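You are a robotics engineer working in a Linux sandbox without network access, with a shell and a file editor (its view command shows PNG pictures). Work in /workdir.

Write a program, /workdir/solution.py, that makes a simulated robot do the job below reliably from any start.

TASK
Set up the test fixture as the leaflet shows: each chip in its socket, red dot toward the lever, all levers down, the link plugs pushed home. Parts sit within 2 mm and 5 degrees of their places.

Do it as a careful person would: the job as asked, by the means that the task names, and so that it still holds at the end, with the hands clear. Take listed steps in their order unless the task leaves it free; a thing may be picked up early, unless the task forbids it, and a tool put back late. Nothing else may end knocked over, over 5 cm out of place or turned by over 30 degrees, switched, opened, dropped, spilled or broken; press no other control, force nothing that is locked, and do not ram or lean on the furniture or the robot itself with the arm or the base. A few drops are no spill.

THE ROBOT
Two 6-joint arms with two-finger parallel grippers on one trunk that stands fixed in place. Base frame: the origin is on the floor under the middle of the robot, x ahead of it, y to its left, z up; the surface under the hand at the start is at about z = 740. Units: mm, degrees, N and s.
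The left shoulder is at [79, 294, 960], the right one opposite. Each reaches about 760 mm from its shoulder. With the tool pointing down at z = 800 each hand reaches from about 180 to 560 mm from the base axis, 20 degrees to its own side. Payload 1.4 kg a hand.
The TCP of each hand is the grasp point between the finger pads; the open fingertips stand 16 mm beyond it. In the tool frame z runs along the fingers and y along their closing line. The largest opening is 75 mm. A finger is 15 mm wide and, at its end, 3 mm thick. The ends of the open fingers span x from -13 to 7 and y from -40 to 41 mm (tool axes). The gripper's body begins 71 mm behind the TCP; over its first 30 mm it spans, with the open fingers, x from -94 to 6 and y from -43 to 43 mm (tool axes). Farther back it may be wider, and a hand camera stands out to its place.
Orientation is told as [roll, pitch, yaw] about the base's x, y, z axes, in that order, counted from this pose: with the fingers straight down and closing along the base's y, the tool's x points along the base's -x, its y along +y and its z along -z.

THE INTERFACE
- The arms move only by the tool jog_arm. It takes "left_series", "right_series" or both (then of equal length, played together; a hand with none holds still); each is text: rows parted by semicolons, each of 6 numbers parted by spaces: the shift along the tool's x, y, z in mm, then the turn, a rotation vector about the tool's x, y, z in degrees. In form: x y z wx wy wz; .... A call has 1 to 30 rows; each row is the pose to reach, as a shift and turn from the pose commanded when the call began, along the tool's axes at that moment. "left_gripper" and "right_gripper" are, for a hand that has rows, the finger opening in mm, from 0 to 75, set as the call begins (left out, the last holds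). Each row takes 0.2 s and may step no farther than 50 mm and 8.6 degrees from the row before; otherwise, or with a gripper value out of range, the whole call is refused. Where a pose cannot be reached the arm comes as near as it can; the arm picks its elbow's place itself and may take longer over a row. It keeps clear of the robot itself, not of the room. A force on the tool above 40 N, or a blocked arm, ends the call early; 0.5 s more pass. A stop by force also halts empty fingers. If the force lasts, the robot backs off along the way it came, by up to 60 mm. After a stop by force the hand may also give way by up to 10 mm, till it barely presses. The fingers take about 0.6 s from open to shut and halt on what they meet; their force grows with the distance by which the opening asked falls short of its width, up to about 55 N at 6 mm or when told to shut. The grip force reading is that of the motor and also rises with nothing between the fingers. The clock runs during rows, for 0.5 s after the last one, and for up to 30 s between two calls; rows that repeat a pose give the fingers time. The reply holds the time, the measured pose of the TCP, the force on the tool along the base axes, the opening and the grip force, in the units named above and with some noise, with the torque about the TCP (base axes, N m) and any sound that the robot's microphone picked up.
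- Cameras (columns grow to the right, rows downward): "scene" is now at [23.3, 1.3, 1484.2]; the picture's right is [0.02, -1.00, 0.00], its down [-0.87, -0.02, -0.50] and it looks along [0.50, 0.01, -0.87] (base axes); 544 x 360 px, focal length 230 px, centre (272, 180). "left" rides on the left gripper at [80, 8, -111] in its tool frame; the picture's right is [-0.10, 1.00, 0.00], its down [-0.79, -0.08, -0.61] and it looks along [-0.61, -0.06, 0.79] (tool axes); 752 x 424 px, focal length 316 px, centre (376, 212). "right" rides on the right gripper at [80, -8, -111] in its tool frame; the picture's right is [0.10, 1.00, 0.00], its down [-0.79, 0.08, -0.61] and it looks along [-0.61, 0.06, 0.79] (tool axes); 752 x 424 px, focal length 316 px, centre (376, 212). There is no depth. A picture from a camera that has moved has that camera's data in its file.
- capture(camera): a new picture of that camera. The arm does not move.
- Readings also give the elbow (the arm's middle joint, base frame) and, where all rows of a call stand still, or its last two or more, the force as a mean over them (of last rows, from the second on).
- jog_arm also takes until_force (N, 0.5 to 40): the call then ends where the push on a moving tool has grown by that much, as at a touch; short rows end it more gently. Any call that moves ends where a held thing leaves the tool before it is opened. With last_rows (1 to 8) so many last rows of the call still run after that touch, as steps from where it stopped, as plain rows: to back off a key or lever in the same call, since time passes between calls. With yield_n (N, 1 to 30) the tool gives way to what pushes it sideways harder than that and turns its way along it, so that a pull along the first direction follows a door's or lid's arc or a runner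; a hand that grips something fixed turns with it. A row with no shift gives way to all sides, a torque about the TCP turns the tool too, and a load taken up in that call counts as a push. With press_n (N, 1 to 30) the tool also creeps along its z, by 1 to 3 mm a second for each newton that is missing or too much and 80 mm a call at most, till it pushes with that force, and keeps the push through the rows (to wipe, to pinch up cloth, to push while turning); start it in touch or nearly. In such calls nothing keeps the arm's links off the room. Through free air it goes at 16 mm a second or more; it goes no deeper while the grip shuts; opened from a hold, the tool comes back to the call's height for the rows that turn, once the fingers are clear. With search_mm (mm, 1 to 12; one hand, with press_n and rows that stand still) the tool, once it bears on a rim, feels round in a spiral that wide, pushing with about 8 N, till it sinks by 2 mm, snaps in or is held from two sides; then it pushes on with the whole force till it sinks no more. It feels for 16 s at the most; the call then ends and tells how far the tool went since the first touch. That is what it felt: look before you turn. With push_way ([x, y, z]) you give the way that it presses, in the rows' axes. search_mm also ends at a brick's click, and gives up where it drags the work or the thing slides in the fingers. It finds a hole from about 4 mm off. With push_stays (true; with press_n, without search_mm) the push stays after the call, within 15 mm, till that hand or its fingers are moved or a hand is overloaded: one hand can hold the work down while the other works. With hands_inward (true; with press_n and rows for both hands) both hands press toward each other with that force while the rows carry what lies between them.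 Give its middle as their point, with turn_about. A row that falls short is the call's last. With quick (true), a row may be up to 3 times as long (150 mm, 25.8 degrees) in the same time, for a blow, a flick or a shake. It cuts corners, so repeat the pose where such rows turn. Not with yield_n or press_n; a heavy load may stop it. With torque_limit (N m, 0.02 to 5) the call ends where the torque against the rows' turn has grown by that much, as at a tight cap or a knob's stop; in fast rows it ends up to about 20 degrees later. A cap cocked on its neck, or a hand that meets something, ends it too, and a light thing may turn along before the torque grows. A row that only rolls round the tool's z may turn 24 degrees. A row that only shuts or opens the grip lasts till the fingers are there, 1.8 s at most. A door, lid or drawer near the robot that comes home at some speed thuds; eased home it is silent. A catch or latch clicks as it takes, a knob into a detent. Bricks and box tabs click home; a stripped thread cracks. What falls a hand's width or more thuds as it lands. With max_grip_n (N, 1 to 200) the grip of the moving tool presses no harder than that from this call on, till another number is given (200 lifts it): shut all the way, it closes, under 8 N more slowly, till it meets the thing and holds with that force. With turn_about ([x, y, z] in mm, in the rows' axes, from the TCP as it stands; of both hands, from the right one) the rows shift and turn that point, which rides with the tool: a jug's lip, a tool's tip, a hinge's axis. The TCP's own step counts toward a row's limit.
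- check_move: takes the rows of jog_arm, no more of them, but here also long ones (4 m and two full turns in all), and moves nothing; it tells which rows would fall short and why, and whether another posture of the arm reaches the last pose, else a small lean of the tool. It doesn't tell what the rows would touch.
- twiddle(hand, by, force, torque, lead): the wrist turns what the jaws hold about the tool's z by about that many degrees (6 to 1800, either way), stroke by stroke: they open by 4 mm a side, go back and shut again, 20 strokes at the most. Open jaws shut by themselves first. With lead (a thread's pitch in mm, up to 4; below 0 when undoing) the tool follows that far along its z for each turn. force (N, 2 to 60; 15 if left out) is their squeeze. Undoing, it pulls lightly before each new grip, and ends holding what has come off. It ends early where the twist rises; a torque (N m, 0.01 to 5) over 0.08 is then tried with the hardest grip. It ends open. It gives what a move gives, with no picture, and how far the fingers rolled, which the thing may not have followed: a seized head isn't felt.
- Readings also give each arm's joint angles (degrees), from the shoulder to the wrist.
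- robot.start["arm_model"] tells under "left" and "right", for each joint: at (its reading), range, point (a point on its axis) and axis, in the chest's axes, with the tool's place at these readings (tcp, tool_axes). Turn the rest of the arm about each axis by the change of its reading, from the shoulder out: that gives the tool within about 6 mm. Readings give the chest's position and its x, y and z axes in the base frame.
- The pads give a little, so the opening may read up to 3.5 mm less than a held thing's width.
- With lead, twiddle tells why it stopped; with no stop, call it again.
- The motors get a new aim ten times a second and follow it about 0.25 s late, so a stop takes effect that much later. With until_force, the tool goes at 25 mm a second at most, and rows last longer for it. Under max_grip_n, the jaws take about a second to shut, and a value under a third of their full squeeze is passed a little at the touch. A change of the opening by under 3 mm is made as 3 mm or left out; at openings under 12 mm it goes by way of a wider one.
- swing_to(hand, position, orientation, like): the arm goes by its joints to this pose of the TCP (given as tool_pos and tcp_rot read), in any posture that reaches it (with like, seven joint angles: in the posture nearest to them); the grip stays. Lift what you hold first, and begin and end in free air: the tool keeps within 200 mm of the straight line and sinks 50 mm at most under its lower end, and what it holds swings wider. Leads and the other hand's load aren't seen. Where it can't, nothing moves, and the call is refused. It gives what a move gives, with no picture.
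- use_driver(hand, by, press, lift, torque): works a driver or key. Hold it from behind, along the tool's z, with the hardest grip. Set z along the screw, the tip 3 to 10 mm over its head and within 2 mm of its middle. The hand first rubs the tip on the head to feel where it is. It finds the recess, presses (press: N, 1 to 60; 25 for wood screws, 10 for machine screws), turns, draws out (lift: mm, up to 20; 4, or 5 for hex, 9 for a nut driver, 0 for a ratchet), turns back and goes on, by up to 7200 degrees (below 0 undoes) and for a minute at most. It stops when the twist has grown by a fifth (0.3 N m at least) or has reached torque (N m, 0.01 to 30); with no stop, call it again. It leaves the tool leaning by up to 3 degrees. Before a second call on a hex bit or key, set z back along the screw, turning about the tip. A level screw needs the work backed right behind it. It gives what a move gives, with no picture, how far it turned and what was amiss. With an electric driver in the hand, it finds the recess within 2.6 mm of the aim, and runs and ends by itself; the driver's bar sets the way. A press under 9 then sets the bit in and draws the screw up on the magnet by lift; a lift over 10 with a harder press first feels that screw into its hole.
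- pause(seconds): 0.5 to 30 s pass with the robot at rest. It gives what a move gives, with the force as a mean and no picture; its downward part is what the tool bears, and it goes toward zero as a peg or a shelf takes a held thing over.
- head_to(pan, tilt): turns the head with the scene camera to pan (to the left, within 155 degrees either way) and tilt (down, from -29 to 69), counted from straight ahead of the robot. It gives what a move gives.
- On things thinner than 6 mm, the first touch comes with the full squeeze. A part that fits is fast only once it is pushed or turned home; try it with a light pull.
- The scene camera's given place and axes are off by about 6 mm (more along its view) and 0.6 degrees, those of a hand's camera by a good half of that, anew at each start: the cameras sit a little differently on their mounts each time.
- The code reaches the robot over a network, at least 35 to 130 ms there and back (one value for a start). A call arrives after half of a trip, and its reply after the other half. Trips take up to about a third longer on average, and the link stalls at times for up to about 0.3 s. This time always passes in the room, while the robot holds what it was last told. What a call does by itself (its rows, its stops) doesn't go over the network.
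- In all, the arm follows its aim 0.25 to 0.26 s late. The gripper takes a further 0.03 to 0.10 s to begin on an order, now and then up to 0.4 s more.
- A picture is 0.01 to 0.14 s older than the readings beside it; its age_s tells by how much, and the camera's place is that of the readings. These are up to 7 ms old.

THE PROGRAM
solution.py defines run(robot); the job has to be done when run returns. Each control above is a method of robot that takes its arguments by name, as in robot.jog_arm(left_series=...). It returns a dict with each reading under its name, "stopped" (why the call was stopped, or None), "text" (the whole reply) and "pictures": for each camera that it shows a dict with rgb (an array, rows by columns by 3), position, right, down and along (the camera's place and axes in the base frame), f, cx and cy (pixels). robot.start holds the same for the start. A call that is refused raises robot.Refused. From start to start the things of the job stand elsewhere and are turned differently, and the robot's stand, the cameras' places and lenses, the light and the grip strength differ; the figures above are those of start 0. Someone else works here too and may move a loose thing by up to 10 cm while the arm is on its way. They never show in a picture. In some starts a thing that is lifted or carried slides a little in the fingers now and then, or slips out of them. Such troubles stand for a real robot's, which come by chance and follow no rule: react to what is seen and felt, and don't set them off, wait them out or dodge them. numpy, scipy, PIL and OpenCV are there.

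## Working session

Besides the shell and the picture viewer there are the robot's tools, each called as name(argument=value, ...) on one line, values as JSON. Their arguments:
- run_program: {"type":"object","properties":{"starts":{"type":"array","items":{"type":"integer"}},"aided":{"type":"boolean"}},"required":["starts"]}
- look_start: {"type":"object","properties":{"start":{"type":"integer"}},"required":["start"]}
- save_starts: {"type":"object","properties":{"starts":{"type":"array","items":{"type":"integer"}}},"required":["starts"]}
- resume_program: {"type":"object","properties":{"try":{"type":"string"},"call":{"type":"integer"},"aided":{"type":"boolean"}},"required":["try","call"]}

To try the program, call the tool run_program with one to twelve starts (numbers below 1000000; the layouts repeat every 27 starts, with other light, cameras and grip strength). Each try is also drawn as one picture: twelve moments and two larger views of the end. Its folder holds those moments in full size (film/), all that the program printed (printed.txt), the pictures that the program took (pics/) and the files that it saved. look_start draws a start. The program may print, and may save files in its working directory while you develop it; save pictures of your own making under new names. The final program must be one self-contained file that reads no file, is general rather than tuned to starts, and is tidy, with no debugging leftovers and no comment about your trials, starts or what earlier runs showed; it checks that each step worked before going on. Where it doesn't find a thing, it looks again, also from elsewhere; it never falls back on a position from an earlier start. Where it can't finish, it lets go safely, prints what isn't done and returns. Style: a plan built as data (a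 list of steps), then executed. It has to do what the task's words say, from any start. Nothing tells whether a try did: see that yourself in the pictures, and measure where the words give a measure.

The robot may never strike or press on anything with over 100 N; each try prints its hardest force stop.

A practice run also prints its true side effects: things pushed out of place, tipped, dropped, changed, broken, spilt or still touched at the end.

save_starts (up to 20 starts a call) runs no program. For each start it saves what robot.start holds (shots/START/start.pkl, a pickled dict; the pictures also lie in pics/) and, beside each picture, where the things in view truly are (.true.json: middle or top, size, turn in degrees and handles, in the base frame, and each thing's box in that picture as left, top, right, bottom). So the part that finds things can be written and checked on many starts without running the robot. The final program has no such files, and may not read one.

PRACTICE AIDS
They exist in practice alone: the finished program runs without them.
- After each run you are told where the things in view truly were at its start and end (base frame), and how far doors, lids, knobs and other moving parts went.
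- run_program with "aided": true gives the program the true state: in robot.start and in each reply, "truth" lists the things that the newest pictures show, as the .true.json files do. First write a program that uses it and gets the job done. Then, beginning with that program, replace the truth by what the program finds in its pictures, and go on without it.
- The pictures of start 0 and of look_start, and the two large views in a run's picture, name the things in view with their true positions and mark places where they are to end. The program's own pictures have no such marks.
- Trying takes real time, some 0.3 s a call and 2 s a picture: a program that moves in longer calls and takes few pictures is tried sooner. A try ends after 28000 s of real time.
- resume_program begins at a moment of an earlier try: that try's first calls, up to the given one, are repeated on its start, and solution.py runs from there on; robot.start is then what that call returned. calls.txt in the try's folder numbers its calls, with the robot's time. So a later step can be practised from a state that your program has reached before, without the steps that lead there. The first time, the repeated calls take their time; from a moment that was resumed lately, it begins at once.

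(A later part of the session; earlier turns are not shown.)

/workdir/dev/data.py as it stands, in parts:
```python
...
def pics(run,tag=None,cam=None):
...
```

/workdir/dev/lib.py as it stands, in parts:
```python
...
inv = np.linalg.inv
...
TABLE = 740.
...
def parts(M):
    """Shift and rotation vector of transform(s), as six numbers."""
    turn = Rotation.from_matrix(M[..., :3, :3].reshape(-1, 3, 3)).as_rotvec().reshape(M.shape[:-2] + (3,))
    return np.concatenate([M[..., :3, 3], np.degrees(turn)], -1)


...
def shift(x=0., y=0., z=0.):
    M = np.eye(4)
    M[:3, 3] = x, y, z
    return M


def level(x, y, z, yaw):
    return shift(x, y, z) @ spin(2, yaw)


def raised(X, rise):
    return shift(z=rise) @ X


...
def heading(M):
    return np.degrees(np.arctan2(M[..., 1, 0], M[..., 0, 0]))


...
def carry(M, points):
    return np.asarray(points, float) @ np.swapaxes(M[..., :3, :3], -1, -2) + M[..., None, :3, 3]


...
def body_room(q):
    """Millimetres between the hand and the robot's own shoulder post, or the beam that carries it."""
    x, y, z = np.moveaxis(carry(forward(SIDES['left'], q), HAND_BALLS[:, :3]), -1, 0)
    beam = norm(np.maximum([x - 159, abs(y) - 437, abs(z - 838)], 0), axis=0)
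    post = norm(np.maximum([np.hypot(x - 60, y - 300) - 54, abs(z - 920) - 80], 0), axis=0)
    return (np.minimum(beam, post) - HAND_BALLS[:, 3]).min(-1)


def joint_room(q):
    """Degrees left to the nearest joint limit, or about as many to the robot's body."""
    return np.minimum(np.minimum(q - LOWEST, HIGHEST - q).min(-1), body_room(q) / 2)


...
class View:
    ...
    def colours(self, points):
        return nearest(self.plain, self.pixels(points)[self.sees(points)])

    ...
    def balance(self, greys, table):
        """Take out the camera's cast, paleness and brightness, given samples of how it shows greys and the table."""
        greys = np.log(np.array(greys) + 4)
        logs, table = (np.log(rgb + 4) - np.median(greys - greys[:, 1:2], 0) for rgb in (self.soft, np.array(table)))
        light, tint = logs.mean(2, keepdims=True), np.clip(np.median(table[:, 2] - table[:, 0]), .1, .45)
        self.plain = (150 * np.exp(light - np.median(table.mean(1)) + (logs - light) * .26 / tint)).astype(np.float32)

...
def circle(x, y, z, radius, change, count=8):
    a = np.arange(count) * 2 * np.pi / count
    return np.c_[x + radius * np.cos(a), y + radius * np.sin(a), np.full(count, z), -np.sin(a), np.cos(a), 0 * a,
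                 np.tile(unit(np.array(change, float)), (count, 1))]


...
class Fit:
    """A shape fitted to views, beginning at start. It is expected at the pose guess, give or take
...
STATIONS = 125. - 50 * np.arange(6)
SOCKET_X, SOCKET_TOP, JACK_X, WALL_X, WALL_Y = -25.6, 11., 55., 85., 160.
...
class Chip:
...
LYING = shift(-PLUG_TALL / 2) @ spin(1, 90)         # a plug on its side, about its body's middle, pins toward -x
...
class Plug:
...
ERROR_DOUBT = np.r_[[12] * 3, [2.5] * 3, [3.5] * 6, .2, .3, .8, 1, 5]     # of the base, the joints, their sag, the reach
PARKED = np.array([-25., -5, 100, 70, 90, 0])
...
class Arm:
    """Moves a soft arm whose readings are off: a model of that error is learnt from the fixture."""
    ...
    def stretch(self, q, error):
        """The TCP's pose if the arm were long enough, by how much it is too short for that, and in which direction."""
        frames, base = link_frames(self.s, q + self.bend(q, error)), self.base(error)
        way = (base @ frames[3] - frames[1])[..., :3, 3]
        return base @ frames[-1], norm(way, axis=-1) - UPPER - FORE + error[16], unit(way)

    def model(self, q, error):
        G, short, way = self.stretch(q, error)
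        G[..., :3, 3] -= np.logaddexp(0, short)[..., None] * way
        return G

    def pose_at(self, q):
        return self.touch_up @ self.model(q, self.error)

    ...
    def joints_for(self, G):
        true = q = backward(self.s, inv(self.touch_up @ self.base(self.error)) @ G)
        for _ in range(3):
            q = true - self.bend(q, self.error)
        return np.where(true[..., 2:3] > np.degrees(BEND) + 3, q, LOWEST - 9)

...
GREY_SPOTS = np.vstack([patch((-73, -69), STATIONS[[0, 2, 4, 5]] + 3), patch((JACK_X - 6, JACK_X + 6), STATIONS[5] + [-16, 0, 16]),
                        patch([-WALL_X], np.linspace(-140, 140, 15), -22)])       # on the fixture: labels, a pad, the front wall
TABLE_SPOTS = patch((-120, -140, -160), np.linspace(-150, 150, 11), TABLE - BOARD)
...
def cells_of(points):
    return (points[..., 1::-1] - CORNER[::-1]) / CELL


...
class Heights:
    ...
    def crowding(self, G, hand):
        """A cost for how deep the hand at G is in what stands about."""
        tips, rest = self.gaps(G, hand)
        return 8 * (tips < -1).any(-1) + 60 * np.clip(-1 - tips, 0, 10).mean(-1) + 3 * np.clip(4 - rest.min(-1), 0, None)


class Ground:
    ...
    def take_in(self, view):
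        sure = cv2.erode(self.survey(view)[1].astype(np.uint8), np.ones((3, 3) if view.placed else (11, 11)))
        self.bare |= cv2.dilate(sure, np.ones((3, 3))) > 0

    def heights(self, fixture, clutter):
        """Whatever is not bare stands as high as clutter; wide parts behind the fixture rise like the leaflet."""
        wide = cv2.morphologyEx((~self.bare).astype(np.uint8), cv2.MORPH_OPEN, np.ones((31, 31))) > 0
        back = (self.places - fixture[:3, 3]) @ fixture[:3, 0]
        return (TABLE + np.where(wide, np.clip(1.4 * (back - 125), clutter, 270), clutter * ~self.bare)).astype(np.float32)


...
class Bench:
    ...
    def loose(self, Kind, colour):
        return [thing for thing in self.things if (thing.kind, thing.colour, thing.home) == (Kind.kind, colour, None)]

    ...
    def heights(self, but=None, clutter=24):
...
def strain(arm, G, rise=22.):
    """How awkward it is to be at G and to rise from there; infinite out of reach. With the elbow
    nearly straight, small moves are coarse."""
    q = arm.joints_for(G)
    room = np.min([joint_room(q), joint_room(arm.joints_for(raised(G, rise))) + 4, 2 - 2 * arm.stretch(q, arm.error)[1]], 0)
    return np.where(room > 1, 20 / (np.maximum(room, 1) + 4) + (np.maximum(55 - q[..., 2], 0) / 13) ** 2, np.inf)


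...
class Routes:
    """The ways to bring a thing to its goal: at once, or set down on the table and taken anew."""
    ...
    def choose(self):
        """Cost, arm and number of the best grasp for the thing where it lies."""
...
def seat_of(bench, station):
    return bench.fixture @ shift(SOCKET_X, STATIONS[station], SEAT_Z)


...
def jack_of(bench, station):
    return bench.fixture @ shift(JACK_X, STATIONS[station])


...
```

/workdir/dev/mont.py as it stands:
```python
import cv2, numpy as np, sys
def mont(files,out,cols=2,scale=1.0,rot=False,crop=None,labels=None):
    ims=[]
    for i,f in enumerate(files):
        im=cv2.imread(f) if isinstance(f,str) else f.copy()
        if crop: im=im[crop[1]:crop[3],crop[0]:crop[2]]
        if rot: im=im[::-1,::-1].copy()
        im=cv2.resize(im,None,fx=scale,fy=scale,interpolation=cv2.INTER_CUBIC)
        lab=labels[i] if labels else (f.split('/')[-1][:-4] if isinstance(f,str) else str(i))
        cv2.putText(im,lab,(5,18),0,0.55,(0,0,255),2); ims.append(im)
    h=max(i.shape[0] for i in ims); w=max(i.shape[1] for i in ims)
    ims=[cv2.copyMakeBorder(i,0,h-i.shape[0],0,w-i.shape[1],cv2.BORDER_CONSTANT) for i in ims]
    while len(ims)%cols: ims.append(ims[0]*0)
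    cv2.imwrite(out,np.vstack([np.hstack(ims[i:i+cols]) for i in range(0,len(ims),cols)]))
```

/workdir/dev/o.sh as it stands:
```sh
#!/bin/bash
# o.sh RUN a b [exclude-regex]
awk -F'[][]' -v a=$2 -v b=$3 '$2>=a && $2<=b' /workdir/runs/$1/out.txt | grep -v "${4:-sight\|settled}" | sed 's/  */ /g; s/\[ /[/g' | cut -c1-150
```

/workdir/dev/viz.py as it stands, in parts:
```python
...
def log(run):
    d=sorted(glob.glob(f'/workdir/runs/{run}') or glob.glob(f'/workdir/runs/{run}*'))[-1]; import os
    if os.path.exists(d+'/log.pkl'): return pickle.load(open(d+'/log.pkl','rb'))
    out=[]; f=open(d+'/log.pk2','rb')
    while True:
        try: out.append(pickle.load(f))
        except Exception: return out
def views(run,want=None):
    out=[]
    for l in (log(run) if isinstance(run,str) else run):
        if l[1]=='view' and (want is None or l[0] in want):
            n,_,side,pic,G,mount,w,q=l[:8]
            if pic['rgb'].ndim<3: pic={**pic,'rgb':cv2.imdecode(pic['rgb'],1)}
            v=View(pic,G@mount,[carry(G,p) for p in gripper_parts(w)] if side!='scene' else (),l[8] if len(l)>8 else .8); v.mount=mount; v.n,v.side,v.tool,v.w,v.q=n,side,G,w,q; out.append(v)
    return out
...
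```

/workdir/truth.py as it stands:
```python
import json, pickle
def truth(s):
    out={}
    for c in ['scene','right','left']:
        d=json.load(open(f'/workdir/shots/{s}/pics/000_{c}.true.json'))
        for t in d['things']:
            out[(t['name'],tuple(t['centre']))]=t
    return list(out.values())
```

```bash
cd /workdir && cat src/20_kinematics.py && cat dev/viz.py | head -60 && bash dev/o.sh 032_start160 575 604 "settled\|again\|Plug" | head -50
```

```text
# ---------------------------------------------------------------- kinematics of one arm

SIDES = {'left': -1., 'right': 1.}
UPPER, FORE, BEND = 264., np.hypot(60, 245), np.arctan2(60, 245)
LOWEST = np.array([-140, -80, 19, -83, 8, -113.])
HIGHEST = np.array([165, 112, 168, 83, 172, 113.])
HAND_BALLS = np.array([(-35, 0, -71, 82), (70, 0, -118, 49), (-9, 0, 8, 44)])      # middles (tool frame) and radii


def link_frames(s, q):
    """Frames of the six joints and of the TCP; s is the arm's entry in SIDES."""
    frames = [shift(60, -300 * s, 960) @ spin(2, s * q[..., 0])]
    for place, axis, angle in (((20, 0, 0), 1, q[..., 1]), ((0, 0, 264), 1, q[..., 2]), ((-60, 0, 245), 1, q[..., 3]),
                               ((0, 0, 74), 0, s * (q[..., 4] - 90)), ((0, 0, 0), 2, s * q[..., 5])):
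        frames.append(frames[-1] @ shift(*place) @ spin(axis, angle))
    return frames + [frames[-1] @ shift(44, 0, 166.25)]


def forward(s, q):
    return link_frames(s, q)[-1]


def backward(s, G):
    """Joint angles for TCP pose(s); beyond reach the elbow angle falls below its limit."""
    R = G[..., :3, :3]
    wrist = G[..., :3, 3] - 44 * R[..., 0] - 166.25 * R[..., 2] - [60, -300 * s, 960]
    azimuth = np.arctan2(wrist[..., 1], wrist[..., 0])
    A = spin(2, -np.degrees(azimuth))[..., :3, :3] @ R
    pitch = np.arctan2(A[..., 0, 2], A[..., 2, 2]) % (2 * np.pi)
    across = A[..., 0, :] * np.cos(pitch)[..., None] - A[..., 2, :] * np.sin(pitch)[..., None]
    out = np.hypot(wrist[..., 0], wrist[..., 1]) - 20 - 74 * np.sin(pitch)
    up = wrist[..., 2] - 74 * np.cos(pitch)
    bend = np.arccos(np.clip((out ** 2 + up ** 2 - UPPER ** 2 - FORE ** 2) / (2 * UPPER * FORE), -1, 1))
    lean = np.arctan2(out, up) - np.arctan2(FORE * np.sin(bend), UPPER + FORE * np.cos(bend))
    return np.degrees(np.stack([s * azimuth, lean, bend + BEND, pitch - lean - bend - BEND,
                                np.arccos(np.clip(s * A[..., 1, 2], -1, 1)),
                                s * np.arctan2(-across[..., 1], across[..., 0])], -1))


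def gravity_torques(s, q):
    """Torque (N m) of the arm's own weight about each joint."""
    frames = link_frames(s, q)
    axes = [s * frames[0][..., :3, 2], frames[1][..., :3, 1], frames[2][..., :3, 1], frames[3][..., :3, 1],
            s * frames[4][..., :3, 0], s * frames[5][..., :3, 2]]
    links = ((0, (0, 0, 0)), (1.47, (0, 0, 132)), (.98, (-50, 0, 120)), (.47, (0, 0, 50)), (.4, (0, 0, 10)),
             (.7, (0, 0, 70)))
    torques, mass, moment = [], 0, 0
    for frame, axis, (kg, middle) in list(zip(frames, axes, links))[::-1]:
        mass, moment = mass + kg, moment + kg * (frame @ np.r_[middle, 1])[..., :3]
        lever = moment - mass * frame[..., :3, 3]
        torques.append(9.81e-3 * (axis[..., 1] * lever[..., 0] - axis[..., 0] * lever[..., 1]))
    return np.stack(torques[::-1], -1)


def body_room(q):
    """Millimetres between the hand and the robot's own shoulder post, or the beam that carries it."""
    x, y, z = np.moveaxis(carry(forward(SIDES['left'], q), HAND_BALLS[:, :3]), -1, 0)
    beam = norm(np.maximum([x - 159, abs(y) - 437, abs(z - 838)], 0), axis=0)
    post = norm(np.maximum([np.hypot(x - 60, y - 300) - 54, abs(z - 920) - 80], 0), axis=0)
    return (np.minimum(beam, post) - HAND_BALLS[:, 3]).min(-1)


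def joint_room(q):
    """Degrees left to the nearest joint limit, or about as many to the robot's body."""
    return np.minimum(np.minimum(q - LOWEST, HIGHEST - q).min(-1), body_room(q) / 2)


import sys, pickle, glob; sys.path.insert(0,'/workdir/dev'); sys.path.insert(0,'/workdir')
from lib import *
from mont import mont
def log(run):
    d=sorted(glob.glob(f'/workdir/runs/{run}') or glob.glob(f'/workdir/runs/{run}*'))[-1]; import os
    if os.path.exists(d+'/log.pkl'): return pickle.load(open(d+'/log.pkl','rb'))
    out=[]; f=open(d+'/log.pk2','rb')
    while True:
        try: out.append(pickle.load(f))
        except Exception: return out
def views(run,want=None):
    out=[]
    for l in (log(run) if isinstance(run,str) else run):
        if l[1]=='view' and (want is None or l[0] in want):
            n,_,side,pic,G,mount,w,q=l[:8]
            if pic['rgb'].ndim<3: pic={**pic,'rgb':cv2.imdecode(pic['rgb'],1)}
            v=View(pic,G@mount,[carry(G,p) for p in gripper_parts(w)] if side!='scene' else (),l[8] if len(l)>8 else .8); v.mount=mount; v.n,v.side,v.tool,v.w,v.q=n,side,G,w,q; out.append(v)
    return out
def draw(v,items=(),s=2,cover=False,crop=None,rot=True):
    im=v.rgb[...,::-1].astype(np.uint8)
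    if cover: im=im.copy(); im[v.open==0,2]=140
    im=cv2.resize(im,None,fx=s,fy=s,interpolation=cv2.INTER_CUBIC)
    for k,(shape,X) in enumerate(items):
        for u in v.pixels(carry(X,in_sight(v,shape,X)[:,:3])):
            cv2.circle(im,tuple(np.rint(((u+.5)*s-.5)*16).astype(int).clip(-1e6,1e6).astype(int).tolist()),16,[(0,0,255),(0,255,0),(255,0,255),(0,255,255)][k%4],-1,cv2.LINE_AA,4)
    if crop is not None:
        c=v.pixels(np.array([crop[0]]))[0]*s; im=cv2.getRectSubPix(im,(int(crop[1]*s),int(crop[2]*s)),tuple(c.tolist()))
    return im[::-1,::-1].copy() if rot else im
def top(v,X,hx,hy,k=6):
    g=np.stack(np.meshgrid(np.arange(-hx,hx,1/k),np.arange(hy,-hy,-1/k)),-1); P=carry(X,np.c_[g.reshape(-1,2),np.zeros(g.size//2)])
    return cv2.remap(v.rgb[...,::-1].astype(np.uint8),v.pixels(P).reshape(g.shape).astype(np.float32),None,cv2.INTER_CUBIC)
[575] sight left 0.9 317 [0.47 0.07 -0.2 0. 0.06 0.06] 1.47
[575] turn 15 94.63 [-27.78 0. -2.25] [-0.2 2.9 16.1] True
[577] sight left 0.91 323 [0.42 0.45 -0.05 -0.1 0.1 0.14] 1.47
[577] turn 15 94.56 [-27.87 -0.02 -2.22] [3.5 2.9 15.8] True
[582] sight left 0.94 434 [3.67 2.07 -0.78 -0.43 0.54 0.5 ] 1.47
[582] lever 5 91.0 0.86 0.28
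[582] STEP blue plug home in jack D
[586] sight left 0.85 153 [-3.56 0.11 0.21 0.19 -0.19 0.18] 1.46
[589] sight left 0.9 123 [0.71 0.55 0.46 -0.44 0.25 0.05] 1.33
[589] route blue 8.95 left 120 [476.68 436.81 745.14] 33.49
[589] TROUBLE the left arm finds no clear way
[591] route blue 8.95 left 120 [476.68 436.81 745.14] 33.49
[591] TROUBLE the left arm finds no clear way
[593] route blue 8.95 left 120 [476.68 436.81 745.14] 33.49
[593] TROUBLE the left arm finds no clear way
[595] route blue 8.95 left 120 [476.68 436.81 745.14] 33.49
[595] TROUBLE the left arm finds no clear way
[597] route blue 8.95 left 120 [476.68 436.81 745.14] 33.49
[597] TROUBLE the left arm finds no clear way
[599] route blue 8.95 left 120 [476.68 436.81 745.14] 33.49
[601] sight left 0.97 118 [0.11 0.84 -0.1 0.41 0.02 -0.09] 1.18
[603] sight left 0.95 118 [-0.2 0.63 -0.06 -0.17 -0.01 -0.1 ] 0.96
```

```bash
cd /workdir && for r in 028_start133 025_start79 026_start106; do echo $r; n=$(grep -n "STEP red" runs/$r/out.txt | cut -d: -f1); tail -n +$n runs/$r/out.txt | grep -E "STEP|TROUBLE|route|stage|hover|rubbed|relaxed" | sed 's/  */ /g; s/\[ /[/g' | cut -c1-130 | head -12; done; bash dev/o.sh 032_start156 640 662 | cut -c1-140| head -40
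```

```text
028_start133
[750] STEP red plug home in jack A
[750] TROUBLE the red plug does not go in
[756] route red 18.44 right 63 [321.32 175.41 745.09] -16.42
[770] stage 14.69 [287.44 143.36 746.5 ] -15.0
[777] route red 6.76 left 0 [299.7 140. 745.81] -15.04
[796] hover [0.97 2.46 -0.09 0.79 0.51 -0.08]
[797] rubbed [-0.15 -1.04 -5.21 -0.02 0.82 -0.06] [5. 5.5 -3.8]
[799] relaxed [1.1 -0.98 -9.34 -0.27 0.07 0.17] [2.8 1.6 -2. ]
025_start79
026_start106
[330] STEP red plug home in jack A
[330] TROUBLE the left arm cannot reach that far
[330] TROUBLE the left arm cannot reach that far
[330] TROUBLE the left arm cannot reach that far
[330] TROUBLE the left arm cannot reach that far
[330] TROUBLE the left arm cannot reach that far
[330] TROUBLE the left arm cannot reach that far
[330] TROUBLE the left arm cannot reach that far
[330] TROUBLE the left arm cannot reach that far
[330] TROUBLE the left arm cannot reach that far
[330] TROUBLE the left arm cannot reach that far
[330] TROUBLE the left arm cannot reach that far
[643] Plug yellow 0.93 65 [618.41 -256.74 745.86] 108.96
[645] Plug yellow 0.84 56 [618.77 -256.79 744.96] 108.53
[645] route yellow 9.39 right 324 [618.77 -256.79 744.96] 108.53
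[648] again 0.98 53 [-0.72 -1.19 -1.85 0.01 -0.08 0.08] [620.13 -257.09 744.65] False
[650] again 0.87 45 [-0.61 0.6 -2.79 0.02 -0.08 0.01] [619.76 -257.86 743.71] False
[655] TROUBLE the right arm was stopped: stopped in row 1 (right hand): the held thing left the tool; the commanded pose is now the measured
[657] route yellow 9.96 right 270 [619.76 -257.86 743.71] 108.62
[661] again 0.25 15 [-2.28 -5.52 0.8 -0.01 0. 0.05] [625.72 -258.26 747.3 ] False
[661] again 0.31 18 [-4.89 -7.7 1.26 -0. 0.01 -0.09] [628.62 -260.04 747.76] False
[661] again 0.26 15 [-1.45 -4.47 2.35 0.21 -1.95 -0.47] [624.45 -257.81 748.85] False
[661] TROUBLE the yellow plug is not where it wastail: invalid number of lines: ‘+’
```

```bash
cd /workdir && cat > dev/jackA.py <<'E'
import sys; sys.path.insert(0,'/workdir/dev')
from viz import *
np.set_printoptions(precision=1,suppress=True,linewidth=200)
for run in sys.argv[1:]:
    L=log(run); F=[l for l in L if l[1]=='fixture'][0][2]
    V=[l for l in L if l[1]=='view' and l[2]=='left']
    # fit an error model to the logged poses
    a=Arm.__new__(Arm); a.s=-1.; a.hub=F; a.touch_up=np.eye(4)
    q=np.array([l[7] for l in V[4:]]); T=inv(np.array([l[4] for l in V[4:]]))
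    r=least_squares(lambda e: np.r_[(parts(T@a.model(q,e*ERROR_DOUBT))*[1,1,1,4,4,4]).ravel()/3,e],np.zeros(17),loss='soft_l1'); a.error=r.x*ERROR_DOUBT
    print(run,F[:3,3],heading(F),a.error)
    g=Plug.grasps[Plug.final][0]
    for k in (0,2,3,5):
        G=F@shift(JACK_X,STATIONS[k])@g
        for rise in (0,22,32):
            qq=a.joints_for(raised(G,rise)); print(k,rise,qq,'room',joint_room(qq).round(1),'body',body_room(qq).round(1),'strain',strain(a,raised(G,rise)).round(1))
E
python3 dev/jackA.py 032_start160 028_start133
```

```text
032_start160 [410.4 312.3 773.6] 45.005687282905605 [-10.1  10.8   0.8  -0.5  -0.2  -0.1  -0.1  -1.4   0.4  -3.9   0.2   0.8   0.1  -0.1   0.5   0.5   0. ]
0 0 [-11.1  22.3 160.7 -53.9 118.9  17.6] room 7.3 body 63.1 strain 1.8
0 22 [-11.1  13.9 160.4 -45.1 118.9  17.6] room 7.6 body 55.2 strain 1.7
0 32 [-11.1  10.3 160.  -41.1 118.9  17.6] room 8.0 body 52.9 strain 1.7
2 0 [  5.3  27.3 143.2 -34.1 131.8  30.2] room 24.8 body 128.6 strain 0.7
2 22 [  5.3  21.8 142.8 -28.2 131.8  30.2] room 25.2 body 123.8 strain 0.7
2 32 [  5.3  19.4 142.5 -25.4 131.8  30.2] room 25.5 body 122.4 strain 0.7
3 0 [ 10.8  31.6 132.3 -23.9 135.7  35.5] room 35.7 body 162.7 strain 0.5
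3 22 [ 10.8  27.1 131.9 -18.9 135.7  35.5] room 36.1 body 158.7 strain 0.5
3 32 [ 10.8  25.1 131.6 -16.6 135.7  35.5] room 36.3 body 157.6 strain 0.5
5 0 [ 18.5  43.2 106.4  -3.2 140.7  44.3] room 31.3 body 231.9 strain 0.6
5 22 [ 18.5  39.9 105.9   0.6 140.7  44.3] room 31.3 body 229.0 strain 0.6
5 32 [ 18.5  38.5 105.6   2.4 140.7  44.3] room 31.3 body 228.2 strain 0.6
028_start133 [400.  316.8 773.6] 45.1992774695651 [-15.5  19.   -0.9  -0.7   0.   -0.1  -0.4  -1.6  -0.6  -3.6   0.3   0.5   0.1   0.1   0.4   0.7   0. ]
0 0 [-11.1  21.8 161.5 -54.1 118.9  17.4] room 6.5 body 59.5 strain 1.9
0 22 [-11.   13.4 161.  -45.2 119.   17.5] room 7.0 body 52.6 strain 1.8
0 32 [-11.    9.7 160.5 -41.1 119.   17.5] room 7.5 body 50.8 strain 1.7
2 0 [  5.4  27.  143.8 -34.5 131.9  30. ] room 24.2 body 126.1 strain 0.7
2 22 [  5.4  21.5 143.3 -28.5 131.9  30.1] room 24.7 body 121.9 strain 0.7
2 32 [  5.4  19.2 142.9 -25.7 131.9  30.1] room 25.1 body 120.9 strain 0.7
3 0 [ 10.9  31.4 132.9 -24.4 135.9  35.3] room 35.1 body 160.8 strain 0.5
3 22 [ 10.9  26.9 132.4 -19.3 135.9  35.4] room 35.6 body 157.2 strain 0.5
3 32 [ 10.9  24.9 132.  -17.  135.9  35.4] room 36.0 body 156.4 strain 0.5
5 0 [ 18.6  43.1 106.9  -3.7 141.   44.2] room 31.0 body 231.1 strain 0.6
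5 22 [ 18.6  39.8 106.3   0.1 141.   44.2] room 31.0 body 228.4 strain 0.6
5 32 [ 18.6  38.4 105.9   1.9 141.   44.2] room 31.0 body 227.7 strain 0.6
```

```bash
cd /workdir && cat dev/feas.py | head -70; cat dev/rec.py
```

```text
import sys, pickle; sys.path.insert(0,'/workdir/dev'); sys.path.insert(0,'/workdir')
from lib import *
from layout import fixture_of
from truth import truth
class R: pass
def mock(s, placed=()):
    r=R(); r.start=pickle.load(open(f'/workdir/shots/{s}/start.pkl','rb'))
    b=Bench(r); b.fixture=fixture_of(s); b.levers_down=set(range(6))
    for a in b.arms: a.q=PARKED.copy(); a.hub=b.fixture
    P=carry(inv(b.fixture),b.ground.places)
    b.ground.bare=(P[...,0]>-225)&(P[...,0]<330)&(abs(P[...,1])<620)&~((abs(P[...,0])<WALL_X)&(abs(P[...,1])<WALL_Y))
    T=truth(s); h=[t for t in T if 'holder' in t['name']]
    H=level(*h[0]['centre'],h[0]['yaw']) if h else b.fixture@level(-20,-283,0,-90)
    Q=carry(inv(H),b.ground.places); b.ground.bare&=~((abs(Q[...,0])<30)&(abs(Q[...,1])<85))
    Q=P-[-55,290,0]; b.ground.bare&=~((abs(Q[...,0])<90)&(abs(Q[...,1])<90))
    for k in range(6):
        c=Chip('white',seat_of(b,k)); c.home=k; b.things.append(c)
    for t in T:
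        if 'link' in t['name']:
            X=level(*t['centre'][:2],746.5,t['yaw'])@shift(0,-8,0)@spin(2,-90)
            b.things.append(Plug(t['name'].split()[0],X@LYING))
    return b
ST={'red':0,'yellow':2,'blue':3,'white':5}
if __name__=='__main__':
  for s in map(int,sys.argv[1:]) if sys.argv[1:] else range(27):
    b=mock(s); line=f'{s:2d} '
    for c,k in ST.items():
        p=b.loose(Plug,c)
        if not p: line+=f'{c[0]} ? | '; continue
        p=p[0]; out=[]
        for others in (0,1):
            keep_=list(b.things)
            if others:
                b.things=[t for t in b.things if t.home is not None or t is p]
                for c2,k2 in ST.items():
                    if c2!=c: q=Plug(c2,jack_of(b,k2)); q.home=k2; b.things.append(q)
            ro=Routes(b,p,jack_of(b,k)); cost,arm,g=ro.choose(); out.append((cost,arm,g)); b.things=keep_
        (c0,a0,g0),(c1,a1,g1)=out
        line+=f'{c[0]} {c0:5.1f} {a0.side[0] if a0 else "-"}{g0 if g0 is not None else "":>3} /{c1:5.1f} | '
    print(line,flush=True)
import pickle, time, traceback
np.set_printoptions(precision=2, suppress=True, linewidth=200)
OUT = open('out.txt', 'w')
LOG = open('log.pk2', 'wb')
def note(*a):
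    print('[%d]' % Recorder.calls, *[round(float(x), 2) if isinstance(x, (float, np.floating)) else x for x in a], file=OUT, flush=True)
def keep(*a):
    if a[0] == 'view': a = a[:2] + ({**a[2], 'rgb': cv2.imencode('.png', a[2]['rgb'], [16, 1])[1]},) + a[3:]
    pickle.dump((Recorder.calls,) + a, LOG)
class Recorder:
    calls = 0
    def __init__(s, robot):
        s.robot = robot; s.start = robot.start; s.Refused = robot.Refused; s.truth = None
    def __getattr__(s, name):
        def call(**kw):
            if Recorder.calls > 1500: raise RuntimeError('too many calls')
            t0 = time.time(); d = getattr(s.robot, name)(**kw); Recorder.calls += 1; d['wall'] = time.time() - t0
            if d.get('truth'): s.truth = d['truth']
            keep('call', name, kw, {k: v for k, v in d.items() if k != 'pictures'})
            return d
        return call
def recorded(main):
    def run(robot):
        try:
            main(Recorder(robot))
        except Exception:
            print(traceback.format_exc()[-300:]); note(traceback.format_exc())
        finally:
            LOG.close()
    return run
import cProfile, pstats, io
_recorded = recorded
def recorded(main):
    inner = _recorded(main)
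    def run(robot):
        prof = cProfile.Profile(time.process_time); prof.runcall(inner, robot)
        text = io.StringIO(); pstats.Stats(prof, stream=text).sort_stats('cumtime').print_stats('solution', 32)
        open('profile.txt', 'w').write(text.getvalue())
    return run

def true_lever(b, k):
    for t in b.robot.truth or []:
        if t['name'] == 'socket %s lever' % 'one two three four five six'.split()[k]:
            return [v for key, v in t.items() if key in ('angle', 'turned_to', 'value', 'at', 'now')] or t
```

```bash
cd /workdir && cat > dev/rebuild.py <<'E'
import sys; sys.path.insert(0,'/workdir/dev')
from viz import *
import lib
lib.note=lambda *a:None
np.set_printoptions(precision=1,suppress=True,linewidth=200)
class R: pass
def rebuild(run,upto,step=5):
    L=[l for l in log(run) if l[0]<=upto]; F=[l for l in L if l[1]=='fixture'][0][2]
    r=R(); r.start=pickle.load(open(f'/workdir/shots/0/start.pkl','rb')); b=Bench(r); b.fixture=F; b.levers_down=set(range(6))
    for k in range(6):
        c=Chip('white',seat_of(b,k)); c.home=k; b.things.append(c)
    for a in b.arms:
        V=[l for l in L if l[1]=='view' and l[2]==a.side]; a.hub=F; a.q=PARKED.copy(); a.mount=V[-1][5]
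        q=np.array([l[7] for l in V[3:]]); T=inv(np.array([l[4] for l in V[3:]]))
        a.error=least_squares(lambda e: np.r_[(parts(T@a.model(q,e*ERROR_DOUBT))*[1,1,1,4,4,4]).ravel()/3,e],np.zeros(17),loss='soft_l1').x*ERROR_DOUBT
        for i,l in enumerate(V[2:]):
            if i>12 and i%step: continue
            v=views([l])[0]; f=Fit([v],fixture_shape,F,(3,3,3,.4,.4,.4),v.tool,small=False); v.placed=f.share>.6 and f.count>90
            if v.placed:
                v.camera=F@inv(f.pose)@v.camera
                if len(a.greys)<100: a.greys+=list(v.colours(carry(F,GREY_SPOTS))); a.table+=list(v.colours(carry(F,TABLE_SPOTS)))
            if a.greys and a.table and (v.placed or i>6): v.balance(a.greys,a.table); b.ground.take_in(v)
    return b
E
cat > /tmp/t.py <<'E'
import sys; sys.path.insert(0,'/workdir/dev')
from rebuild import *
b=rebuild('032_start160',812); pickle.dump((b.fixture,b.ground.bare,[(a.error,a.mount) for a in b.arms]),open('/tmp/b160.pkl','wb'))
for c,k in (('yellow',2),('blue',3),('white',5)):
    q=Plug(c,jack_of(b,k)); q.home=k; b.things.append(q)
p=Plug('red',level(297,200,746.5,-74)@LYING); b.things.append(p)
ro=Routes(b,p,jack_of(b,0)); print([(a.side,c) for a,g,c in ro.finals], ro.choose()[::2])
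P=ro.places@inv(LYING); nc=ro.next_costs[0]; ok=np.flatnonzero(np.isfinite(nc)); print(len(ok),'finite of',len(nc))
a,g,_=ro.finals[0]; cr=ro.heights.crowding(ro.places[ok]@g,ro.hands[a])
tot=nc[ok]+cr+ro.place_costs[ok]
for i in np.argsort(tot)[:14]: print(P[ok[i],:2,3],heading(P[ok[i]]).round(),nc[ok[i]].round(1),cr[i].round(1),ro.place_costs[ok[i]].round(1),'own',[strain(x,ro.places[ok[i]]@Plug.grasps[90]).round(1) for x in b.arms])
im=np.dstack([np.clip((ro.heights.tight-TABLE)*3,0,255)]*3).astype(np.uint8); im[b.ground.bare]=(120,60,0)
for X in P[::24]: cv2.circle(im,tuple(cells_of(X[:3,3]).astype(int).tolist()),1,(0,255,255),-1)
for i in ok[cr<3]: cv2.circle(im,tuple(cells_of(P[i,:3,3]).astype(int).tolist()),2,(0,0,255),-1)
cv2.imwrite('v/a.png',cv2.resize(im[100:450,350:800][::-1,::-1],None,fx=2,fy=2,interpolation=0))
E
time python3 /tmp/t.py
```

```text
[('left', np.float64(4.193101968308271))] (np.float64(11.719303376746545), np.int64(120))
911 finite of 3360
[440. 520.] 135.0 4.9 0.0 5.4 own [np.float64(1.2), np.float64(inf)]
[400. 540.] 135.0 4.8 0.0 5.6 own [np.float64(0.9), np.float64(inf)]
[440. 520.] 120.0 4.9 0.0 5.4 own [np.float64(0.6), np.float64(inf)]
[220. 260.] -30.0 4.9 0.0 5.5 own [np.float64(inf), np.float64(inf)]
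[380. 540.] 135.0 4.7 0.0 5.7 own [np.float64(0.8), np.float64(inf)]
[240. 280.] -45.0 4.8 0.0 5.6 own [np.float64(2.4), np.float64(inf)]
[460. 520.] 135.0 5.0 0.0 5.5 own [np.float64(1.3), np.float64(inf)]
[440. 500.] 120.0 4.8 0.0 5.7 own [np.float64(0.7), np.float64(inf)]
[460. 520.] 120.0 5.0 0.0 5.5 own [np.float64(0.7), np.float64(inf)]
[340. 540.] 120.0 4.9 0.0 5.7 own [np.float64(0.5), np.float64(inf)]
[420. 520.] 135.0 4.8 0.0 5.7 own [np.float64(1.1), np.float64(inf)]
[400. 540.] 120.0 5.0 0.0 5.6 own [np.float64(0.5), np.float64(inf)]
[420. 520.] 120.0 4.9 0.0 5.7 own [np.float64(0.6), np.float64(inf)]
[380. 540.] 120.0 4.9 0.0 5.7 own [np.float64(0.5), np.float64(inf)]
real	0m5.831s
user	0m5.683s
sys	0m0.402s
```

```bash
cd /workdir && sed -i "s/rebuild('032_start160',812)/rebuild('032_start160',812,1)/" /tmp/t.py && time python3 /tmp/t.py; bash dev/o.sh 032_start160 773 812 "settled\|again" | cut -c1-120 | head -50
```

```text
[('left', np.float64(4.193101968308271))] (np.float64(11.576960495938858), np.int64(90))
998 finite of 3360
[480. 460.] 120.0 4.8 0.0 5.5 own [np.float64(0.9), np.float64(inf)]
[460. 480.] 120.0 4.8 0.0 5.5 own [np.float64(0.8), np.float64(inf)]
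[500. 440.] 120.0 4.8 0.0 5.5 own [np.float64(1.0), np.float64(inf)]
[220. 260.] -30.0 4.9 0.0 5.5 own [np.float64(inf), np.float64(inf)]
[520. 420.] 120.0 4.9 0.0 5.5 own [np.float64(1.2), np.float64(inf)]
[240. 280.] -45.0 4.8 0.0 5.6 own [np.float64(2.4), np.float64(inf)]
[520. 440.] 120.0 4.9 0.0 5.6 own [np.float64(1.1), np.float64(inf)]
[460. 460.] 120.0 4.7 0.0 5.8 own [np.float64(0.8), np.float64(inf)]
[440. 480.] 120.0 4.8 0.0 5.8 own [np.float64(0.7), np.float64(inf)]
[260. 220.] -30.0 5.1 0.0 5.5 own [np.float64(1.7), np.float64(inf)]
[500.  20.] 75.0 5.2 0.0 5.3 own [np.float64(3.6), np.float64(inf)]
[540. 400.] 120.0 5.1 0.0 5.5 own [np.float64(1.5), np.float64(inf)]
[220. 260.] -45.0 5.0 0.0 5.5 own [np.float64(inf), np.float64(inf)]
[420. 500.] 120.0 4.8 0.0 5.8 own [np.float64(0.6), np.float64(inf)]
[773] sight left 1.0 146 [-0.35 0.85 -0.15 0.02 -0.18 -0.03] 0.88
[773] gap 1.0 52 [0.01 0.2 0.06 -0.15 -0.05 -0.01] True
[773] STEP red plug home in jack A
[777] sight left 1.0 85 [0.12 0.78 -0.01 0. 0.06 -0.33] 0.85
[777] Plug red 0.87 61 [331.42 171.2 744.35] -16.95
[779] sight left 0.88 113 [0.13 -0.35 -0.19 -0.13 -0.11 0.14] 0.85
[779] Plug red 0.8 57 [332.31 172.23 743.68] -17.48
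[779] route red 11.87 left 102 [332.31 172.23 743.68] -17.48
[781] sight left 1.0 125 [0.24 0.06 -0.58 0.17 0.07 -0.18] 0.96
[783] sight left 1.0 102 [-0.38 0.29 0.15 0.07 -0.1 -0.1 ] 1.07
[787] gripped 30.6 16
[789] sight left 1.0 116 [0.11 -0.52 0.19 -0.11 0.05 0.2 ] 1.13
[789] hold 0.44 22 [2.73 -0.83 -0. -0.11 0. -0.44] 30.6 pad [-2.62 0.81 14.62] 89.82
[789] stage 21.32 [296.64 212.56 746.5 ] -75.0
[791] sight left 1.0 58 [0.42 0.02 0.87 -0.05 0.12 -0.22] 1.16
[791] hold 0.44 22 [2.76 -0.5 -0.01 -0.08 0.01 -0.37] 30.6 pad [-2.63 0.48 14.65] 89.83
[791] taken 0
[796] sight left 0.98 56 [-0.48 -0.48 0.23 -0.14 0.15 0.16] 1.16
[796] route red 21.8 left 90 [298.34 202.75 744.71] -70.85
[798] sight left 0.99 70 [-0.31 -0.49 0.18 0.02 0. 0.15] 1.16
[800] sight left 0.95 60 [0.07 0.25 -0.18 -0.12 0.07 0.08] 1.16
[803] gripped 29.7 16
[805] sight left 0.99 70 [0.32 0.1 -0.02 0.01 -0.04 -0.12] 1.16
[805] hold 0.76 34 [-0.24 -0.05 0.02 -0.04 0.03 -0.06] 29.7 pad [-1.08 0.05 13.17] 89.96
[805] stage 21.31 [296.64 212.56 746.5 ] -75.0
[807] sight left 0.98 55 [0.53 0.75 0.27 -0.01 -0.01 -0.24] 1.16
[807] hold 0.76 34 [-0.01 -0.07 0.02 -0.04 0.03 -0.07] 29.7 pad [-1.09 0.07 13.16] 89.99
[807] taken 0
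[812] sight left 0.98 54 [-0.77 -0.28 -0. -0.16 0.03 0.11] 1.16
[812] route red 21.82 left 90 [296.89 200.22 744.89] -74.09
real	0m20.665s
user	0m19.558s
sys	0m1.288s
```

View /workdir/v/a.png

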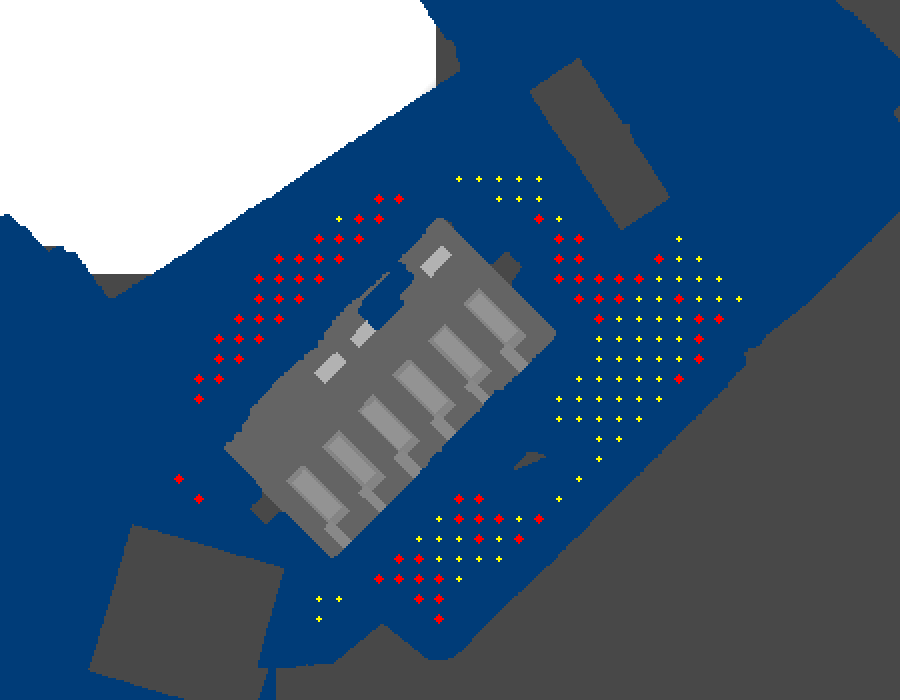

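save_starts(starts=[160])

```text
shots/160: start.pkl, pics/000_scene.true.json, pics/000_right.true.json, pics/000_left.true.json
```

```bash
cd /workdir && cat > dev/replay.py <<'E'
# replay(run, start, upto): feeds the logged replies to the program; returns its Bench at that call
import sys; sys.path.insert(0,'/workdir/dev')
from viz import *
import lib
class Stop(BaseException): pass
def replay(run,s,upto):
    L=log(run); calls=[l for l in L if l[1]=='call']; pics={l[0]:l[3] for l in L if l[1]=='view'}
    class Fake:
        start=pickle.load(open(f'/workdir/shots/{s}/start.pkl','rb')); Refused=KeyError; n=0
        def __getattr__(self,name):
            def call(**kw):
                if Fake.n>=upto: raise Stop
                n,_,nm,k,d=calls[Fake.n]; Fake.n+=1
                assert nm==name,(n,nm,name)
                d=dict(d)
                if nm=='capture': p=pics[n]; d['pictures']={kw['camera']:{**p,'rgb':cv2.imdecode(p['rgb'],1)}}
                return d
            return call
    lib.note=lib.keep=lambda *a:None
    box_=[]; B=lib.Bench.__init__
    def init(self,r): B(self,r); box_.append(self)
    lib.Bench.__init__=init
    try: lib.run(Fake())
    except Stop: pass
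    return box_[0]
if __name__=='__main__':
    b=replay(sys.argv[1],int(sys.argv[2]),int(sys.argv[3])); b.robot=None
    for a in b.arms: a.robot=None
    for t in b.things: t.shape=None
    pickle.dump(b,open('/tmp/bench.pkl','wb'))
E
tail -5 dev/lib.py; time timeout 570 python3 dev/replay.py 032_start160 160 796
```

```text
        print('The fixture is set up.')

np.set_printoptions(precision=2, suppress=True, linewidth=200)
def note(*a): pass
def keep(*a): pass
real	1m4.898s
user	1m2.508s
sys	0m1.778s
```

```bash
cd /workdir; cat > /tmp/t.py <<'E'
import sys; sys.path.insert(0,'/workdir/dev')
from viz import *
np.set_printoptions(precision=1,suppress=True,linewidth=200)
b=pickle.load(open('/tmp/bench.pkl','rb')); a=b.arms[0]; print(a.error, parts(inv(a.pose)@a.touch_up@a.pose), len(a.sightings))
g=Plug.grasps[Plug.final][0]; G=jack_of(b,0)@g; q=a.joints_for(G); print(q, joint_room(q), strain(a,G), a.stretch(q,a.error)[1], parts(inv(G)@a.pose_at(q)))
p=b.loose(Plug,'red')[0]; ro=Routes(b,p,jack_of(b,0)); print(ro.finals and ro.finals[0][2], ro.choose()[::2], np.isfinite(ro.next_costs[0]).sum())
E
python3 /tmp/t.py
```

```text
[-10.6  11.    3.9  -0.5  -0.1  -0.1  -0.1  -0.5   0.   -4.4   0.1   0.7   0.1   0.1   0.5   0.7  -0. ] [-0.1 -0.4  1.  -0.2  0.2 -0.1] 101
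[-11.3  22.9 160.5 -54.3 118.8  17.7] 7.513760117079272 1.7370519966220606 -384.6328501369542 [-0. -0.  0.  0. -0. -0.]
4.036603993244121 (np.float64(21.799748316012256), np.int64(90)) 1199
```

```bash
cd /workdir && cat >> /tmp/t.py <<'E'
gg=Plug.grasps[90]; own=ro.place_costs+strain(a,ro.places@gg); best=np.argsort(own+ro.next_costs.min(0))[:60]; P=ro.places@inv(LYING)
for i in best[:60:4]: print(P[i,:2,3],heading(P[i]).round(),own[i].round(1),ro.next_costs[:,i],ro.heights.crowding(ro.places[i]@g,ro.hands[a]).round(1),ro.heights.crowding(ro.places[i]@gg,ro.hands[a]).round(1))
ok=np.flatnonzero(np.isfinite(ro.next_costs[0]+own)); cr=ro.heights.crowding(ro.places[ok]@g,ro.hands[a]); tot=own[ok]+ro.next_costs[0,ok]+cr
print([(P[ok[i],:2,3],heading(P[ok[i]]).round(),tot[i].round(1),ro.heights.crowding(ro.places[ok[i]]@gg,ro.hands[a]).round(1)) for i in np.argsort(tot)[:5]])
im=np.dstack([np.clip((ro.heights.tight-TABLE)*3,0,255)]*3).astype(np.uint8); im[b.ground.bare]=(120,60,0)
for X in P[::24]: cv2.circle(im,tuple(cells_of(X[:3,3]).astype(int).tolist()),1,(0,255,255),-1)
for i in ok[cr<3]: cv2.circle(im,tuple(cells_of(P[i,:3,3]).astype(int).tolist()),2,(0,0,255),-1)
for i in best: cv2.circle(im,tuple(cells_of(P[i,:3,3]).astype(int).tolist()),3,(0,255,0),1)
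cv2.imwrite('v/a.png',cv2.resize(im[100:450,350:800][::-1,::-1],None,fx=2,fy=2,interpolation=0))
E
python3 /tmp/t.py
```

```text
[-10.6  11.    3.9  -0.5  -0.1  -0.1  -0.1  -0.5   0.   -4.4   0.1   0.7   0.1   0.1   0.5   0.7  -0. ] [-0.1 -0.4  1.  -0.2  0.2 -0.1] 101
[-11.3  22.9 160.5 -54.3 118.8  17.7] 7.513760117079272 1.7370519966220606 -384.6328501369542 [-0. -0.  0.  0. -0. -0.]
4.036603993244121 (np.float64(21.799748316012256), np.int64(90)) 1199
[320. 180.] 60.0 5.9 [ 4.5 16.5] 128.2 0.0
[340. 160.] -105.0 5.9 [ 4.6 17.9] 49.9 0.0
[360. 140.] 60.0 6.0 [ 4.6 19.3] 127.7 0.0
[360. 140.] -105.0 5.9 [ 4.7 19.3] 49.9 0.0
[300. 200.] -90.0 6.0 [ 4.6 15.4] 49.9 0.0
[280. 220.] 60.0 6.1 [ 4.5 16.4] 128.2 0.0
[380. 120.] -120.0 6.1 [ 4.5 20.7] 49.9 0.0
[360. 120.] -120.0 6.1 [ 4.5 20.1] 49.9 0.0
[280. 200.] 60.0 6.2 [ 4.5 16.3] 128.2 0.0
[340. 180.] -105.0 6.1 [ 4.5 17.2] 49.9 0.0
[320. 200.] -105.0 6.2 [ 4.5 15.8] 49.9 0.0
[360. 120.] -105.0 5.9 [ 4.8 20.1] 49.9 0.0
[380. 120.] -105.0 5.9 [ 4.8 20.7] 49.9 0.0
[320. 200.] 75.0 6.3 [ 4.4 15.8] 128.2 1.7
[300. 180.] 75.0 6.3 [ 4.5 16.3] 110.8 0.0
[(array([280., 220.]), np.float64(-60.0), np.float64(10.9), np.float64(0.0)), (array([480., 460.]), np.float64(120.0), np.float64(11.0), np.float64(0.0)), (array([260., 240.]), np.float64(-60.0), np.float64(11.0), np.float64(0.0)), (array([280., 240.]), np.float64(-60.0), np.float64(11.0), np.float64(0.0)), (array([300., 220.]), np.float64(-60.0), np.float64(11.0), np.float64(0.0))]
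```

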